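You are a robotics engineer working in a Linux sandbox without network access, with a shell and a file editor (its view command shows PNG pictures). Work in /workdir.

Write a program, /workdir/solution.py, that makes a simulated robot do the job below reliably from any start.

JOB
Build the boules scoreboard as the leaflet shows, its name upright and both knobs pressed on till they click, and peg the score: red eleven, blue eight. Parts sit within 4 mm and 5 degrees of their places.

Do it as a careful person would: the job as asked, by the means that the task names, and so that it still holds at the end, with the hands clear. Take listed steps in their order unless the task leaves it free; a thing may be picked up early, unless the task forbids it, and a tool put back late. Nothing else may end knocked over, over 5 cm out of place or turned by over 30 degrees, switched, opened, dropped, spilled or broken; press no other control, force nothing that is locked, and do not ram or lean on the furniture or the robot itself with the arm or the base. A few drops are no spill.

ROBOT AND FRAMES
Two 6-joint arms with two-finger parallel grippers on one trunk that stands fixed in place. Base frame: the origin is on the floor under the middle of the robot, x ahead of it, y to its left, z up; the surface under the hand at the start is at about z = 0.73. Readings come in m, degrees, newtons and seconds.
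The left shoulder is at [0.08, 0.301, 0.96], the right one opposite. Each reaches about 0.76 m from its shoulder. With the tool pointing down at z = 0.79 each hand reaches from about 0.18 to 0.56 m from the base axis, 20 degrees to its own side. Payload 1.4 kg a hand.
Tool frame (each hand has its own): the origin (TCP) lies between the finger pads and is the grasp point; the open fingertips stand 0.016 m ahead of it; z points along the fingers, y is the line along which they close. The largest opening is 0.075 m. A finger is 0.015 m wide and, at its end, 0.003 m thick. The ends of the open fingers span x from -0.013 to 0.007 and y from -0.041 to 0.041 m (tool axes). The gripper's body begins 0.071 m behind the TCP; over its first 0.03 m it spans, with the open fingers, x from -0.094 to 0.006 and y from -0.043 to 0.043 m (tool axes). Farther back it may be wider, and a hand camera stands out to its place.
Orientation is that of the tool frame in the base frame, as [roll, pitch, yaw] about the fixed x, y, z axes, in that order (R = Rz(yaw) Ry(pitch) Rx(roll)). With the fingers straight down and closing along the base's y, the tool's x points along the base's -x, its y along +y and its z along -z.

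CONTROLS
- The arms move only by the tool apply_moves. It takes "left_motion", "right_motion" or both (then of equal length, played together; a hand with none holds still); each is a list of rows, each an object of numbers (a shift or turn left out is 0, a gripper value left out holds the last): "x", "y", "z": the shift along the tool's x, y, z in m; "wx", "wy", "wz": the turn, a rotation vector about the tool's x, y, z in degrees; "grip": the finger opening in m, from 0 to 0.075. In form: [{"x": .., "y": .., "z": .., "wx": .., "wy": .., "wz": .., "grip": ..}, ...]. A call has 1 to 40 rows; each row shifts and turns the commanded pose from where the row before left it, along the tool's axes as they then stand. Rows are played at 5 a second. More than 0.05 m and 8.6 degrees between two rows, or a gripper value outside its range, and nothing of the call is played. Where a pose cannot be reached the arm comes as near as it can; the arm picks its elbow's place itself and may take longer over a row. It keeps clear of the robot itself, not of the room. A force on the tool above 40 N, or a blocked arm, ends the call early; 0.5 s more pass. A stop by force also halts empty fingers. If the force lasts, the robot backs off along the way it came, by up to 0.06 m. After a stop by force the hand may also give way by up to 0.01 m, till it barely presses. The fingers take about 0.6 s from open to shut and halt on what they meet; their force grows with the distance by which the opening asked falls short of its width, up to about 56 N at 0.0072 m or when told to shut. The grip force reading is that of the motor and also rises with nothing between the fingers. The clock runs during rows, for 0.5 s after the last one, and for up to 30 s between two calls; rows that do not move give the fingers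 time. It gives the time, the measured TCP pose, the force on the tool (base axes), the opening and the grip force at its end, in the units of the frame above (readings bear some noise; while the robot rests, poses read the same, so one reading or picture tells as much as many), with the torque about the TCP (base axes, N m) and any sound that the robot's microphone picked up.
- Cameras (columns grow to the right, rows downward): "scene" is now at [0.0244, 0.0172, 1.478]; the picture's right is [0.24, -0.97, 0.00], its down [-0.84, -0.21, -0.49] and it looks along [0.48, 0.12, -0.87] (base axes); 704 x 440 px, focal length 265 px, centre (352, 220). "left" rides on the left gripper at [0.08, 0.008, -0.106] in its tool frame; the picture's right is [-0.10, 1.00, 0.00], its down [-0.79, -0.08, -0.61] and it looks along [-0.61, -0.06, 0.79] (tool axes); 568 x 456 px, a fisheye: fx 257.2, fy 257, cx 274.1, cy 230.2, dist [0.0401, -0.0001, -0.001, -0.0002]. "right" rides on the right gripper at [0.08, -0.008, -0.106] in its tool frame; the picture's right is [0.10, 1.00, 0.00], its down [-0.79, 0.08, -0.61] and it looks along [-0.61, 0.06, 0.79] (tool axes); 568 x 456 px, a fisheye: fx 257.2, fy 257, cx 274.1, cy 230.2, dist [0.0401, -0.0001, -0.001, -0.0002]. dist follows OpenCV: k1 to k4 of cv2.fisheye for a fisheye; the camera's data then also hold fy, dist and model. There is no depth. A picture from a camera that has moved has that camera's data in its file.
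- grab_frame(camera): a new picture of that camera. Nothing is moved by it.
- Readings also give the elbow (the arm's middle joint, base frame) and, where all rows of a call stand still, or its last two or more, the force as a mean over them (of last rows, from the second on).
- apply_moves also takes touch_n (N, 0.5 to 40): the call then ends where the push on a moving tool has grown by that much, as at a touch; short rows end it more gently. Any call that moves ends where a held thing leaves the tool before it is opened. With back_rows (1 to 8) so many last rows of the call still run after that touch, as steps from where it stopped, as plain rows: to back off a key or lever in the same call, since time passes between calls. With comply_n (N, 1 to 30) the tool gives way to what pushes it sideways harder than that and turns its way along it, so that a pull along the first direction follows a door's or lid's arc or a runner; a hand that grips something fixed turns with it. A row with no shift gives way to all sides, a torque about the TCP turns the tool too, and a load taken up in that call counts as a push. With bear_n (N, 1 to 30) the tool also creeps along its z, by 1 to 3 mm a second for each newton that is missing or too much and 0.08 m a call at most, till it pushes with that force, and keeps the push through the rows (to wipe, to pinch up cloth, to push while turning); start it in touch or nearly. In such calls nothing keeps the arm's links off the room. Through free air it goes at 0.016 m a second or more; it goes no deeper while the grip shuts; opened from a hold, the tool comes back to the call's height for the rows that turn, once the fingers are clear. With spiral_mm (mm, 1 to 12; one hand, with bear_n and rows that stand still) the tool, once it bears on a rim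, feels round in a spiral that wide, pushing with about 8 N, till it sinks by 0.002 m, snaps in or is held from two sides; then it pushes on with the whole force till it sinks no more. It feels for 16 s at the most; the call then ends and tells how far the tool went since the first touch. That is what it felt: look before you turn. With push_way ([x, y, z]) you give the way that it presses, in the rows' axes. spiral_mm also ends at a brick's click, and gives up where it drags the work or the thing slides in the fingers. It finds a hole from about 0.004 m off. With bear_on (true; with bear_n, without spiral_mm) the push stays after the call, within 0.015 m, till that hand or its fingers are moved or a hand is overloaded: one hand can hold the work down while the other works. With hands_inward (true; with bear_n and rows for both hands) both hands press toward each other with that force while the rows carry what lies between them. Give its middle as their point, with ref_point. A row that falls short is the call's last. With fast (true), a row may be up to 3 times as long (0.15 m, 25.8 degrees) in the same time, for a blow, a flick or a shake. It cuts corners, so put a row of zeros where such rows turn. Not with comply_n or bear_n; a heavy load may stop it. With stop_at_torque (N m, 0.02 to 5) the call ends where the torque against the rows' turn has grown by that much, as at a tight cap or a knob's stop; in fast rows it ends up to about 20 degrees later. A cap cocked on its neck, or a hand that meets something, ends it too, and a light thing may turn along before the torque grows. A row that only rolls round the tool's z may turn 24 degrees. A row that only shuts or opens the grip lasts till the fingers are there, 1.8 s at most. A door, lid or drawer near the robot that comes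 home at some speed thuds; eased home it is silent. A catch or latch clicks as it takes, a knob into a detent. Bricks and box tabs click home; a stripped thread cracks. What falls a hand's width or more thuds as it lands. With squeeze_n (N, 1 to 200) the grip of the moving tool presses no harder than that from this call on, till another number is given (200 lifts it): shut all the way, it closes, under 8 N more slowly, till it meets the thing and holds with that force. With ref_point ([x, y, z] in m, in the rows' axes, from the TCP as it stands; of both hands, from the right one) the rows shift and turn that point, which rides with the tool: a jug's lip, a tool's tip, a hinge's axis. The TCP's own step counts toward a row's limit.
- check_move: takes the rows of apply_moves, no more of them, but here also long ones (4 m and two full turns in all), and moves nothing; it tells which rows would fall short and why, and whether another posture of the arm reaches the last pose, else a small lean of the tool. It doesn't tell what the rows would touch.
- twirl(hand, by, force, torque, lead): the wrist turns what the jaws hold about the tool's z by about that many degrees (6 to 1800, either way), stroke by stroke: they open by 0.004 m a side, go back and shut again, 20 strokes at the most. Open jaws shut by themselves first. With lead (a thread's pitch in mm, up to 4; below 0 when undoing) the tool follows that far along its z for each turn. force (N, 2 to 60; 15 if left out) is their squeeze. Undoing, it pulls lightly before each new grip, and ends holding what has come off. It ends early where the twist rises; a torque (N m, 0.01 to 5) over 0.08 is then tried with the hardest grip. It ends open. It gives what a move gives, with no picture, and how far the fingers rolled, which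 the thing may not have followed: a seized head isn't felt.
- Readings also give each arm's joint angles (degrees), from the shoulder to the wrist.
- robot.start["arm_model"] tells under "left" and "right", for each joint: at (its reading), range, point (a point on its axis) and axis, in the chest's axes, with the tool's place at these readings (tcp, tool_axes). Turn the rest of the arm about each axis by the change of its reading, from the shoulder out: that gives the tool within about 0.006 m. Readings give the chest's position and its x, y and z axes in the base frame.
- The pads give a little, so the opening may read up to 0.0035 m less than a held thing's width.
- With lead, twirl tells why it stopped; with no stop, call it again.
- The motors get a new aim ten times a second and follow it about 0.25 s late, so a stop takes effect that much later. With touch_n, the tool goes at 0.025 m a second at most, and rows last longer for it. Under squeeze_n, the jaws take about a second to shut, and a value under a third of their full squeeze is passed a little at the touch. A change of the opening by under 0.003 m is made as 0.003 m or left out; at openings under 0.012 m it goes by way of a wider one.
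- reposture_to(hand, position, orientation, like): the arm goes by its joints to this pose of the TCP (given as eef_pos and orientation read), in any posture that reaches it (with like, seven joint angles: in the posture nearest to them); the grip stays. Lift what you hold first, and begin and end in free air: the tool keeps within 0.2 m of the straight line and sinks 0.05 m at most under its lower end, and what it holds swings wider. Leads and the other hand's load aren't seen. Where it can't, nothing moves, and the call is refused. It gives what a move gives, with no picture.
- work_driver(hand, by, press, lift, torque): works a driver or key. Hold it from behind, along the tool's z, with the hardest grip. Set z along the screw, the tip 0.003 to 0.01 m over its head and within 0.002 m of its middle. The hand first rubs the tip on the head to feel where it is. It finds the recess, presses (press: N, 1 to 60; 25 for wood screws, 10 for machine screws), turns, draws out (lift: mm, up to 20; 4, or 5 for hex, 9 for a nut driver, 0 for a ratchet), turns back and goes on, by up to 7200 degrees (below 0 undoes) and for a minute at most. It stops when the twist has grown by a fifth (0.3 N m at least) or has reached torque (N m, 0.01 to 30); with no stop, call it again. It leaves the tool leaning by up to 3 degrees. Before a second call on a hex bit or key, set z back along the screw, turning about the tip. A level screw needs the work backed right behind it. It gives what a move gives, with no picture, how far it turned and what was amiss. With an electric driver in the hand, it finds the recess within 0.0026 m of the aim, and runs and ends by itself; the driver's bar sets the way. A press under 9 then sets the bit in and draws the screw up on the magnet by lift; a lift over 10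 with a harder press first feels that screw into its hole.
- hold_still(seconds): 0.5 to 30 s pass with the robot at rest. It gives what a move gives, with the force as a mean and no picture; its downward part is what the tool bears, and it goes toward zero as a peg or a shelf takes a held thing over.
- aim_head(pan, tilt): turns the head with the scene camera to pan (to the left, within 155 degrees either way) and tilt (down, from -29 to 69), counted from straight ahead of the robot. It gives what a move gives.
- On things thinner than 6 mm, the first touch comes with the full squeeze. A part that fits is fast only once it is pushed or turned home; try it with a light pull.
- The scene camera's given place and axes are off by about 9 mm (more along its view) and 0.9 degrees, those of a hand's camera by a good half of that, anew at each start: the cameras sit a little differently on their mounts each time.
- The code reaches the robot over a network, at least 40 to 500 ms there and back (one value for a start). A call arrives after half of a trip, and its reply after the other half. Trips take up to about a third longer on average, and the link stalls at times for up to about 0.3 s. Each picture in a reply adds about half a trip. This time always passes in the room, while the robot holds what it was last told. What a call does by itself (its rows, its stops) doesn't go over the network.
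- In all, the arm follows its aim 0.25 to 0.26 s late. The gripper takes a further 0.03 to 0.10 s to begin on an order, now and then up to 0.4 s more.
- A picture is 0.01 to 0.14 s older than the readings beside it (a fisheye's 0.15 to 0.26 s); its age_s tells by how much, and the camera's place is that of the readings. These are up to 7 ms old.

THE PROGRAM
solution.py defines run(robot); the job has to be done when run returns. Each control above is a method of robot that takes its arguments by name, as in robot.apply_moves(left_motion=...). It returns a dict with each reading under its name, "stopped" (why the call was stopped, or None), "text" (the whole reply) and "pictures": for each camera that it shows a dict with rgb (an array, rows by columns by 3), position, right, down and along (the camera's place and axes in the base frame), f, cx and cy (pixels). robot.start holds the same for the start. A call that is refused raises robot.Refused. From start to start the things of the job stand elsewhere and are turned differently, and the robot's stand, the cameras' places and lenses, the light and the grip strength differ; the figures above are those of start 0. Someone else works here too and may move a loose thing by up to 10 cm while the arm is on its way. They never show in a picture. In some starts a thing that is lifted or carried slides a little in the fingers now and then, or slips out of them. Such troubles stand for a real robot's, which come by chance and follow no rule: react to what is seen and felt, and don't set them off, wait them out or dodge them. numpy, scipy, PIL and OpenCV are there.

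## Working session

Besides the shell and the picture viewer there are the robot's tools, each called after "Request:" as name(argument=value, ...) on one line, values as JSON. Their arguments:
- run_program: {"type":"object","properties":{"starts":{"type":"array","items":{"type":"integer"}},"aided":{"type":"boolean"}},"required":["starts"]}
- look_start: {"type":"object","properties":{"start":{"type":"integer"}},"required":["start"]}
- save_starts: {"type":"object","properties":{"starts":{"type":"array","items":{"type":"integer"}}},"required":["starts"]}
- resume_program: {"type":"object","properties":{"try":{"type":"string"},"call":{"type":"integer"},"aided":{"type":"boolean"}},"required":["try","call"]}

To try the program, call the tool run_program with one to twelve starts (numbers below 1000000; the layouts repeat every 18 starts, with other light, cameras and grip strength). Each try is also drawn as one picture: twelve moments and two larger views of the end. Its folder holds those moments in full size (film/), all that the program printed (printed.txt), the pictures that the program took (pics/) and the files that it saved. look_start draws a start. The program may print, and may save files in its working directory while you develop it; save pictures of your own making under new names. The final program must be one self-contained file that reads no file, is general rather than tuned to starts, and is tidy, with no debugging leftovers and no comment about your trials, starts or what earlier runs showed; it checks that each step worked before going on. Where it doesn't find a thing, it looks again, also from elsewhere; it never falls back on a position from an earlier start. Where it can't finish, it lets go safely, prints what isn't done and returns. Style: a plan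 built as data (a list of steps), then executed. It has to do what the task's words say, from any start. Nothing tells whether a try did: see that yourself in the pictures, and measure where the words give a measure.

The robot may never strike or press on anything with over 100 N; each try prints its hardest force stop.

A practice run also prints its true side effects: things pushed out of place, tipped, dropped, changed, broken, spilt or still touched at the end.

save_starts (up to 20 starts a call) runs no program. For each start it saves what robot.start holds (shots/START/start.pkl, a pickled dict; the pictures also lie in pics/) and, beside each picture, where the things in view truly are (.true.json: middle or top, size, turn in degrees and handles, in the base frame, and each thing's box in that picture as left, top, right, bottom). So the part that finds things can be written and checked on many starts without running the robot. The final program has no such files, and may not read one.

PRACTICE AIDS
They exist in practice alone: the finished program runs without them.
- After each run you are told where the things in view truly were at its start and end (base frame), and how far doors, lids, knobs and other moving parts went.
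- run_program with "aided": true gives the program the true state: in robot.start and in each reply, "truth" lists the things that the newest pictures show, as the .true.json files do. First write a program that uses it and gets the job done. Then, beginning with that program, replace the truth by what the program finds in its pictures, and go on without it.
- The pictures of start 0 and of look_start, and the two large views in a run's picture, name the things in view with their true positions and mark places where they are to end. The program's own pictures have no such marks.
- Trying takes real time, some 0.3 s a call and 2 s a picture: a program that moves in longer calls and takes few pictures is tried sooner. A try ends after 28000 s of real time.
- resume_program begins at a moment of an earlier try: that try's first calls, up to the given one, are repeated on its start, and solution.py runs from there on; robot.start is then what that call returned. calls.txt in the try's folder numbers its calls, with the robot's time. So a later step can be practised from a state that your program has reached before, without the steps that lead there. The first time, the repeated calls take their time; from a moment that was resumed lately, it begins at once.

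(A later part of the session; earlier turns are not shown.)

```bash
cd /workdir; ls -la . src dev runs; cat src/a_geometry.py
```

```text
.:
total 40
drwxr-xr-x  8 agent agent 4096 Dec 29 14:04 .
drwxr-xr-x 22 root  root  4096 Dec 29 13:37 ..
drwxr-xr-x  2 agent agent 4096 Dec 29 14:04 dev
drwxr-xr-x  2 agent agent 4096 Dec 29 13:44 pics
drwxr-xr-x  5 agent agent 4096 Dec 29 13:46 runs
drwxr-xr-x 20 agent agent 4096 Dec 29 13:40 shots
-rw-r--r--  1 agent agent 7438 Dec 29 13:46 solution.py
drwxr-xr-x  2 agent agent 4096 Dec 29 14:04 src
drwxr-xr-x  3 agent agent 4096 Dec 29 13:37 start0

dev:
total 164
drwxr-xr-x 2 agent agent  4096 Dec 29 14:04 .
drwxr-xr-x 8 agent agent  4096 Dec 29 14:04 ..
-rw-r--r-- 1 agent agent  8442 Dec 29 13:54 C004.pkl
-rw-r--r-- 1 agent agent  4407 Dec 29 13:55 ba.py
-rw-r--r-- 1 agent agent 12347 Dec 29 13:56 ba004.pkl
-rw-r--r-- 1 agent agent  1434 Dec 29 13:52 cam.py
-rw-r--r-- 1 agent agent   326 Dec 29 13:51 dv.py
-rw-r--r-- 1 agent agent  1611 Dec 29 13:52 dv2.py
-rw-r--r-- 1 agent agent  2346 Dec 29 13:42 ex1.py
-rw-r--r-- 1 agent agent  1657 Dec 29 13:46 ex2.py
-rw-r--r-- 1 agent agent  1966 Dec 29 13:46 exlib.py
-rw-r--r-- 1 agent agent  6663 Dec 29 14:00 fing.pkl
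-rw-r--r-- 1 agent agent  5168 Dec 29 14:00 fing.py
-rw-r--r-- 1 agent agent  3038 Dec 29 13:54 kin.py
-rw-r--r-- 1 agent agent   814 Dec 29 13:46 logwrap.py
-rwxr-xr-x 1 agent agent   852 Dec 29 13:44 mont.py
-rw-r--r-- 1 agent agent  5501 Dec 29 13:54 off.py
-rw-r--r-- 1 agent agent  6116 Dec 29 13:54 shape.py
-rw-r--r-- 1 agent agent   680 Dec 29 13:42 t1.py
-rw-r--r-- 1 agent agent  1131 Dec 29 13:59 t10.py
-rw-r--r-- 1 agent agent   921 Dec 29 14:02 t11.py
-rw-r--r-- 1 agent agent  1428 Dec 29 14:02 t12.py
-rw-r--r-- 1 agent agent   704 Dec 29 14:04 t13.py
-rw-r--r-- 1 agent agent   325 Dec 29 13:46 t2.py
-rw-r--r-- 1 agent agent   707 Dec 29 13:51 t3.py
-rw-r--r-- 1 agent agent   580 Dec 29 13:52 t4.py
-rw-r--r-- 1 agent agent   689 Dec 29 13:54 t5.py
-rw-r--r-- 1 agent agent  1022 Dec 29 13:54 t6.py
-rw-r--r-- 1 agent agent   740 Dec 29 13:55 t7.py
-rw-r--r-- 1 agent agent  1752 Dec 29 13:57 t8.py
-rw-r--r-- 1 agent agent  1789 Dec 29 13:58 t9.py

runs:
total 20
drwxr-xr-x 5 agent agent 4096 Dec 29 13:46 .
drwxr-xr-x 8 agent agent 4096 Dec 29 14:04 ..
drwxr-xr-x 3 agent agent 4096 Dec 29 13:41 002_start1
drwxr-xr-x 4 agent agent 4096 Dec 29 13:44 003_start1
drwxr-xr-x 4 agent agent 4096 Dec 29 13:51 004_start1

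src:
total 16
drwxr-xr-x 2 agent agent 4096 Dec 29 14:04 .
drwxr-xr-x 8 agent agent 4096 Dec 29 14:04 ..
-rw-r--r-- 1 agent agent 7476 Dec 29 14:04 a_geometry.py
"""Builds the boules scoreboard from its leaflet and pegs the score.

Every part has a small model. One filter fits the models' edges to the pictures of all three
cameras, and so learns where the parts are and how far the arms are from their readings. Grips and
paths are searched for in that picture of the table. The job is a list of steps; each is looked at
after it was done, and is done again where it didn't work.
"""
import itertools
import math
from dataclasses import dataclass

import cv2
import numpy as np
from scipy.spatial import ConvexHull
from scipy.spatial.transform import Rotation

SCORE = {"red": 11, "blue": 8}
TABLE = 0.73
HANDS = ("left", "right")
X, Y, Z = np.eye(3)


class Trouble(Exception):
    """A step didn't work this time."""


# ---------------------------------------------------------------- geometry (metres and degrees)

def norm(v, **options):
    return np.linalg.norm(v, **options)


def unit(v):
    v = np.asarray(v, float)
    return v / np.maximum(norm(v, axis=-1, keepdims=True), 1e-12)


def shift(x=0.0, y=0.0, z=0.0):
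    """A pose, or an array of poses, that only shifts."""
    x, y, z = np.broadcast_arrays(x, y, z)
    T = np.tile(np.eye(4), x.shape + (1, 1))
    T[..., 0, 3], T[..., 1, 3], T[..., 2, 3] = x, y, z
    return T


def move(v):
    return shift(*np.moveaxis(np.asarray(v, float), -1, 0))


def turn(axis, degrees):
    """A pose, or an array of poses, that only turns about a unit axis."""
    a = np.radians(degrees)[..., None, None]
    K = np.zeros((4, 4))
    K[:3, :3] = np.cross(np.eye(3), axis)
    return np.eye(4) + np.sin(a) * K + (1 - np.cos(a)) * (K @ K)


def twist(v):
    """The pose of a shift and a rotation vector in radians."""
    T = move(v[:3])
    T[:3, :3] = cv2.Rodrigues(np.array(v[3:], float))[0]
    return T


def untwist(T):
    return np.r_[T[:3, 3], Rotation.from_matrix(T[:3, :3]).as_rotvec()]


def frame(axes, origin=(0, 0, 0)):
    T = move(origin)
    T[:3, :3] = Rotation.from_matrix(np.array(axes, float).T).as_matrix()
    return T


def inv(T):
    out = np.array(T)
    out[..., :3, :3] = np.swapaxes(T[..., :3, :3], -1, -2)
    out[..., :3, 3] = -(out[..., :3, :3] @ T[..., :3, 3:])[..., 0]
    return out


def apply(T, points):
    """Points moved by a pose; an array of poses gives an array of results."""
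    points = np.asarray(points, float)
    origin = T[..., :3, 3] if points.ndim == 1 else T[..., None, :3, 3]
    return points @ np.swapaxes(T[..., :3, :3], -1, -2) + origin


def angle(u, v):
    return np.degrees(np.arccos(np.clip((unit(u) * unit(v)).sum(-1), -1, 1)))


def heading(v):
    return np.degrees(np.arctan2(v[..., 1], v[..., 0]))


def wrap(degrees):
    return (degrees + 180) % 360 - 180


def grid(*values):
    """All combinations of the values, as one array for each."""
    return [g.ravel() for g in np.meshgrid(*[np.asarray(v, float) for v in values], indexing="ij")]


def span(reach, step):
    n = int(reach / step + 0.5)
    return np.arange(-n, n + 1) * step


def circle(axis, count):
    u = unit(np.cross(axis, X if abs(axis[0]) < 0.8 else Y))
    a = np.arange(count)[:, None] * (2 * np.pi / count) + 0.1
    return np.cos(a) * u + np.sin(a) * np.cross(axis, u)


def corners(low, high):
    return np.array(list(itertools.product(*zip(low, high))), float)


DOWN = np.diag([-1.0, 1.0, -1.0, 1.0])


def hand_axes(yaw=0.0, lean=0.0, roll=0.0):
    """Fingers down, then leant forward, headed along yaw and rolled about themselves."""
    return turn(Z, yaw) @ turn(Y, -np.asarray(lean)) @ DOWN @ turn(Z, roll)


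class Chain:
    """An arm's joints in closed form: a yaw, three pitches, a side bend and a roll."""
    JOINTS = [0, 1, 3, 4, 5, 6]
    LEVEL = np.array([0.0, 0.0, 90.0, 0.0, 90.0, 0.0])
    AHEAD = frame([-Z, Y, X])

    def __init__(self, start, hand):
        model = start["arm_model"][hand]
        self.low, self.high = np.array(model["range"])[self.JOINTS].T
        chest = frame(start["chest axes"], start["chest position"])
        T, points = chest, []
        for joint, level in zip(self.JOINTS, self.LEVEL):
            point = np.array(model["point"][joint])
            points.append(apply(T, point))
            T = T @ move(point) @ turn(unit(model["axis"][joint]), level - model["at"][joint]) @ move(-point)
        wrist = np.array([points[4][0], points[0][1], points[5][2]])
        self.side = math.copysign(1, model["axis"][0][2])
        self.base = np.array([points[0][0], points[0][1], points[1][2]])
        self.stub = points[1][0] - points[0][0]
        self.upper = points[2][2] - points[1][2]
        self.fore = norm(points[3] - points[2])
        self.crook = math.degrees(math.asin((points[3][2] - points[2][2]) / self.fore))
        self.neck = wrist[0] - points[3][0]
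        self.tool = self.AHEAD[:3, :3].T @ (apply(T, model["tcp"]) - wrist)

    def links(self, q):
        """Frames at the shoulder, elbow, forearm's end and wrist, and the tool's pose."""
        q = np.moveaxis(np.asarray(q, float) - self.LEVEL, -1, 0)
        shoulder = move(self.base) @ turn(Z, self.side * q[0]) @ shift(self.stub) @ turn(Y, q[1])
        elbow = shoulder @ shift(z=self.upper) @ turn(Y, q[2] - self.crook)
        end = elbow @ shift(self.fore) @ turn(Y, q[3] + self.crook)
        wrist = end @ shift(self.neck) @ turn(Z, -self.side * q[4])
        return shoulder, elbow, end, wrist, wrist @ turn(X, self.side * q[5]) @ self.AHEAD @ move(self.tool)

    def pose(self, q):
        return self.links(q)[-1]

    def jacobian(self, q):
        """The tool's shift and turn (radians) for one degree at each joint."""
        shoulder, elbow, end, wrist, tool = self.links(q)
        axes = np.array([self.side * Z, shoulder[:3, 1], elbow[:3, 1], end[:3, 1],
                         -self.side * wrist[:3, 2], self.side * wrist[:3, 0]])
        points = np.array([self.base] + [T[:3, 3] for T in (shoulder, elbow, end, wrist, wrist)])
        return np.radians(np.vstack([np.cross(axes, tool[:3, 3] - points).T, axes.T]))

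    def angles(self, T):
        """Joint angles for poses of the tool; the elbow is far out of its range where the arm is too short."""
        wrist = apply(T, -self.tool) - self.base
        yaw = heading(wrist)
        M = turn(Z, -yaw) @ T @ inv(self.AHEAD)
        pitch = np.arctan2(-M[..., 2, 0], M[..., 0, 0])
        bend = np.degrees(np.arcsin(np.clip(M[..., 1, 0], -1, 1)))
        roll = np.degrees(np.arctan2(-M[..., 1, 2], M[..., 1, 1]))
        out = np.hypot(wrist[..., 0], wrist[..., 1]) - self.stub - self.neck * np.cos(pitch)
        up = wrist[..., 2] + self.neck * np.sin(pitch)
        c = (out ** 2 + up ** 2 - self.upper ** 2 - self.fore ** 2) / (2 * self.upper * self.fore)
        fold = np.arccos(np.clip(c, -1, 1))
        shoulder = np.degrees(np.arctan2(out, up) - np.arctan2(self.fore * np.sin(fold), self.upper + self.fore * np.cos(fold)))
        elbow = np.degrees(fold) + self.crook
        return np.stack([self.side * yaw, shoulder, np.where(c < 1, elbow, -300 * c),
                         wrap(np.degrees(pitch) - shoulder - elbow + 90), 90 - self.side * bend, self.side * roll], -1)

    def slack(self, q):
        """Degrees to the nearest joint limit; a stretched elbow and a hard side bend count as limits."""
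        low = np.maximum(self.low, [-110, -60, self.crook + 12, -90, 12, -180])
        high = np.minimum(self.high, [110, 110, 180, 90, 168, 180])
        return np.minimum(q - low, high - q).min(-1)
```

```bash
cd /workdir/dev; cat cam.py shape.py logwrap.py exlib.py
```

```text
class Lens:
    """Maps points in a camera's frame to pixels and back."""

    def __init__(self, picture):
        self.f = np.array([picture["f"], picture.get("fy", picture["f"])], float)
        self.c = np.array([picture["cx"], picture["cy"]], float)
        self.k = np.array(picture["dist"], float) if picture.get("model") == "fisheye" else None

    def _bend(self, t):
        t2 = t * t
        return t * (1 + t2 * (self.k[0] + t2 * (self.k[1] + t2 * (self.k[2] + t2 * self.k[3]))))

    def project(self, P):
        if self.k is None:
            return P[..., :2] / np.maximum(P[..., 2:], 1e-3) * self.f + self.c
        r = np.maximum(np.hypot(P[..., 0], P[..., 1]), 1e-9)
        bent = self._bend(np.minimum(np.arctan2(r, P[..., 2]), 1.6))
        return P[..., :2] * (bent / r)[..., None] * self.f + self.c

    def rays(self, pixels):
        u = (np.asarray(pixels, float) - self.c) / self.f
        r = np.maximum(np.linalg.norm(u, axis=-1, keepdims=True), 1e-9)
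        if self.k is None:
            t = np.arctan(r)
        else:
            t = r.copy()
            for _ in range(6):
                t += (r - self._bend(t)) / (1 + 3 * self.k[0] * t * t)
        return np.concatenate([u / r * np.sin(t), np.cos(t)], axis=-1)


def given_pose(picture):
    axes = np.array([picture["right"], picture["down"], picture["along"]]).T
    return pose(Rotation.from_matrix(axes).as_matrix(), picture["position"])


def hull_planes(vertices):
    planes = ConvexHull(vertices).equations
    return planes[np.unique(planes.round(5), axis=0, return_index=True)[1]]


def across(axis):
    """Two unit vectors square to an axis and to each other."""
    u = unit(np.cross(axis, X if abs(axis[0]) < 0.8 else Y))
    return u, np.cross(axis, u)


def circle(axis, count):
    u, v = across(axis)
    a = np.arange(count)[:, None] * (2 * np.pi / count) + 0.1
    return np.cos(a) * u + np.sin(a) * v


class Shape:
    """A thing's looks and bulk: edges to find in pictures, and convex solids."""

    def __init__(self):
        self.solids, self.blocks, self.rods, self.balls, self.edges = [], [], [], [], []

    def solid(self, vertices):
        vertices = np.asarray(vertices, float)
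        self.solids.append(hull_planes(vertices))
        self.blocks.append((vertices.min(0), vertices.max(0)))

    def _edge(self, P, along, out, face, other, cue):
        columns = [np.broadcast_to(np.asarray(v, float), P.shape) for v in (along, out, face, other)]
        self.edges.append(np.hstack([P] + columns + [np.full((len(P), 1), CUES.index(cue))]))

    def line(self, a, b, out, face, other, cue, gap=0.004):
        """A straight edge between two faces; out points away from the stuff that cue names."""
        a, b = np.asarray(a, float), np.asarray(b, float)
        n = max(3, round(np.linalg.norm(b - a) / gap))
        self._edge(a + (b - a) * (np.arange(n)[:, None] + 1) / (n + 1), unit(b - a), out, face, other, cue)

    def box(self, low, high, cue, skip=()):
        """skip names the faces, like "-z", whose edges don't show."""
        ends = np.array([low, high], float)
        self.solid([[ends[i, 0], ends[j, 1], ends[k, 2]] for i in (0, 1) for j in (0, 1) for k in (0, 1)])
        for axis in range(3):
            u, v = (axis + 1) % 3, (axis + 2) % 3
            for i in (0, 1):
                for j in (0, 1):
                    if cue and "-+"[i] + "xyz"[u] not in skip and "-+"[j] + "xyz"[v] not in skip:
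                        a, b = ends.copy()
                        a[u] = b[u] = ends[i, u]
                        a[v] = b[v] = ends[j, v]
                        one, two = np.eye(3)[u] * (2 * i - 1), np.eye(3)[v] * (2 * j - 1)
                        self.line(a, b, one + two, one, two, cue)

    def hole(self, centre, face, radius, count=12):
        r = circle(face, count)
        self._edge(centre + radius * r, np.cross(face, r), r, face, face, "hole")

    def slot(self, centre, length, width):
        """A rectangular hole in a face that looks along z."""
        for out, along, a, b in ((Y, X, width, length), (X, Y, length, width)):
            for s in (-1, 1):
                middle = centre + s * out * a / 2
                self.line(middle - along * b / 2, middle + along * b / 2, s * out, Z, Z, "hole", 0.002)

    def rod(self, a, b, radius, cue, ends=(), solid=True):
        """A cylinder from a to b; ends lists which rims (0, 1) show."""
        a, b = np.asarray(a, float), np.asarray(b, float)
        axis = unit(b - a)
        self.rods.append((a, b, radius, CUES.index(cue)))
        if solid:
            self.solid(np.vstack([end + radius * circle(axis, 10) for end in (a, b)]))
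        r = circle(axis, 20)
        for end in ends:
            face = axis * (2 * end - 1)
            self._edge((a, b)[end] + radius * r, np.cross(axis, r), r + face, face, r, cue)

    def ball(self, centre, radius, cue):
        self.balls.append((np.asarray(centre, float), radius, CUES.index(cue)))
        ring = [np.array(centre) + radius * (math.cos(a) * circle(Z, 8) + math.sin(a) * Z) for a in (-1.2, -0.4, 0.4, 1.2)]
        self.solid(np.vstack(ring))

    def outline(self, eye):
        """The edge points that face an eye: place, direction, outward way and cue of each."""
        parts = []
        if self.edges:
            self.edges = [np.vstack(self.edges)]
            E = self.edges[0]
            view = eye - E[:, :3]
            view /= np.linalg.norm(view, axis=1, keepdims=True)
            one, two = (view * E[:, 9:12]).sum(1), (view * E[:, 12:15]).sum(1)
            flat = (E[:, 9:12] * E[:, 12:15]).sum(1) > 0.99
            cue = np.where((np.minimum(one, two) > 0) & ~flat, CUES.index("crease"), E[:, 15])
            keep = np.maximum(one, two) > np.where(flat, 0.2, 0.0)
            keep &= (cue != CUES.index("crease")) | (np.minimum(one, two) > 0.15)
            parts.append(np.column_stack([E[:, :9], cue])[keep])
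        for a, b, radius, cue in self.rods:
            axis = unit(b - a)
            off = eye - a - axis * ((eye - a) @ axis)
            c = radius / np.linalg.norm(off)
            if c < 0.9:
                n = max(3, round(np.linalg.norm(b - a) / 0.002))
                line = a + (b - a) * (np.arange(n)[:, None] + 1) / (n + 1)
                for s in (-1, 1):
                    out = c * unit(off) + s * math.sqrt(1 - c * c) * np.cross(axis, unit(off))
                    parts.append(np.hstack([line + radius * out, np.tile(np.r_[axis, out, cue], (n, 1))]))
        for centre, radius, cue in self.balls:
            view = unit(eye - centre)
            c = min(radius / np.linalg.norm(eye - centre), 0.99)
            r = circle(view, 48)
            out = c * view + math.sqrt(1 - c * c) * r
            parts.append(np.column_stack([centre + radius * out, np.cross(view, r), out, np.full(48, cue)]))
        return np.vstack(parts) if parts else np.zeros((0, 10))

    def hides(self, eye, points, slack=0.0007):
        """Which points lie behind or in one of the solids, seen from the eye."""
        hidden = np.zeros(len(points), bool)
        way = points - eye
        for planes in self.solids:
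            start = planes[:, :3] @ eye + planes[:, 3] + slack
            slope = way @ planes[:, :3].T
            with np.errstate(divide="ignore", invalid="ignore"):
                t = -start / slope
            enter = np.where(slope < 0, t, 0).max(1)
            leave = np.where(slope >= 0, t, 1).min(1)
            hidden |= np.maximum(enter, 0) < np.minimum(leave, 1)
        return hidden


class Logged:
    """Development only: keeps every call and reply."""
    def __init__(self, robot):
        import pickle
        self._r, self._f, self._p = robot, open('log.pkl', 'wb'), pickle
        self.start, self.Refused = robot.start, robot.Refused
        self.n = 0
        self._p.dump(('start', {}, robot.start), self._f)

    def note(self, *a):
        self._p.dump(('note', a, None), self._f); self._f.flush()

    def __getattr__(self, name):
        def call(**kw):
            self.n += 1
            try:
                r = getattr(self._r, name)(**kw)
            except self.Refused as e:
                self._p.dump((name, kw, {'refused': str(e)}), self._f)
                raise
            self._p.dump((name, kw, r), self._f); self._f.flush()
            return r
        return call

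def rpy(R):
    return [float(v) for v in Rotation.from_matrix(R[:3,:3]).as_euler('xyz', degrees=True)]

def read_pose(r, hand):
    return pose(Rotation.from_euler('xyz', r[hand+'_orientation'], degrees=True).as_matrix(), r[hand+'_eef_pos'])

def cam_tool(start, hand):
    p = start['pictures'][hand]
    C = pose(Rotation.from_matrix(np.array([p['right'], p['down'], p['along']]).T).as_matrix(), p['position'])
    return inv(read_pose(start, hand)) @ C

def rows_to(A, B, step=0.03, ang=7.0):
    d = inv(A) @ B
    w = logrot(d)
    n = int(max(1, np.ceil(np.linalg.norm(d[:3,3])/step), np.ceil(np.degrees(np.linalg.norm(w))/ang)))
    rows, prev = [], np.eye(4)
    for k in range(1, n+1):
        P = pose(rotvec(w*k/n), d[:3,3]*k/n)
        e = inv(prev) @ P; prev = P
        rows.append(dict(zip(('x','y','z','wx','wy','wz'), map(float, np.r_[e[:3,3], np.degrees(logrot(e))]))))
    return rows

class Ex:
    def __init__(self, robot):
        self.r = Logged(robot); self.s = robot.start; self.cmd = {}
        self.chain = {h: Chain(self.s, h) for h in ('left','right')}
    def jump(self, hand, T):
        self.r.reposture_to(hand=hand, position=[float(v) for v in T[:3,3]], orientation=rpy(T)); self.cmd[hand] = T
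    def go(self, hand, T, grip=None, **kw):
        rows = rows_to(self.cmd[hand], T)
        if grip is not None: rows[0]['grip'] = grip
        r = self.r.apply_moves(**{hand+'_motion': rows}, **kw); self.cmd[hand] = T
        if r['stopped']:
            print('STOP', r['stopped']); self.cmd[hand] = read_pose(r, hand)
        self.r.note('cmd', hand, T)
        return r
    def shot(self, *cams):
        self.r.hold_still(seconds=0.5)
        for c in cams: self.r.grab_frame(camera=c)
    def view(self, hand, target, dist, yaw, lean, roll=0):
        R = tool_axes(yaw, lean, roll)
        C = cam_tool(self.s, hand)
        d = R @ C[:3,:3] @ unit([0,-0.45,1])
        return pose(R, np.array(target) - dist*d - R @ C[:3,3])
```

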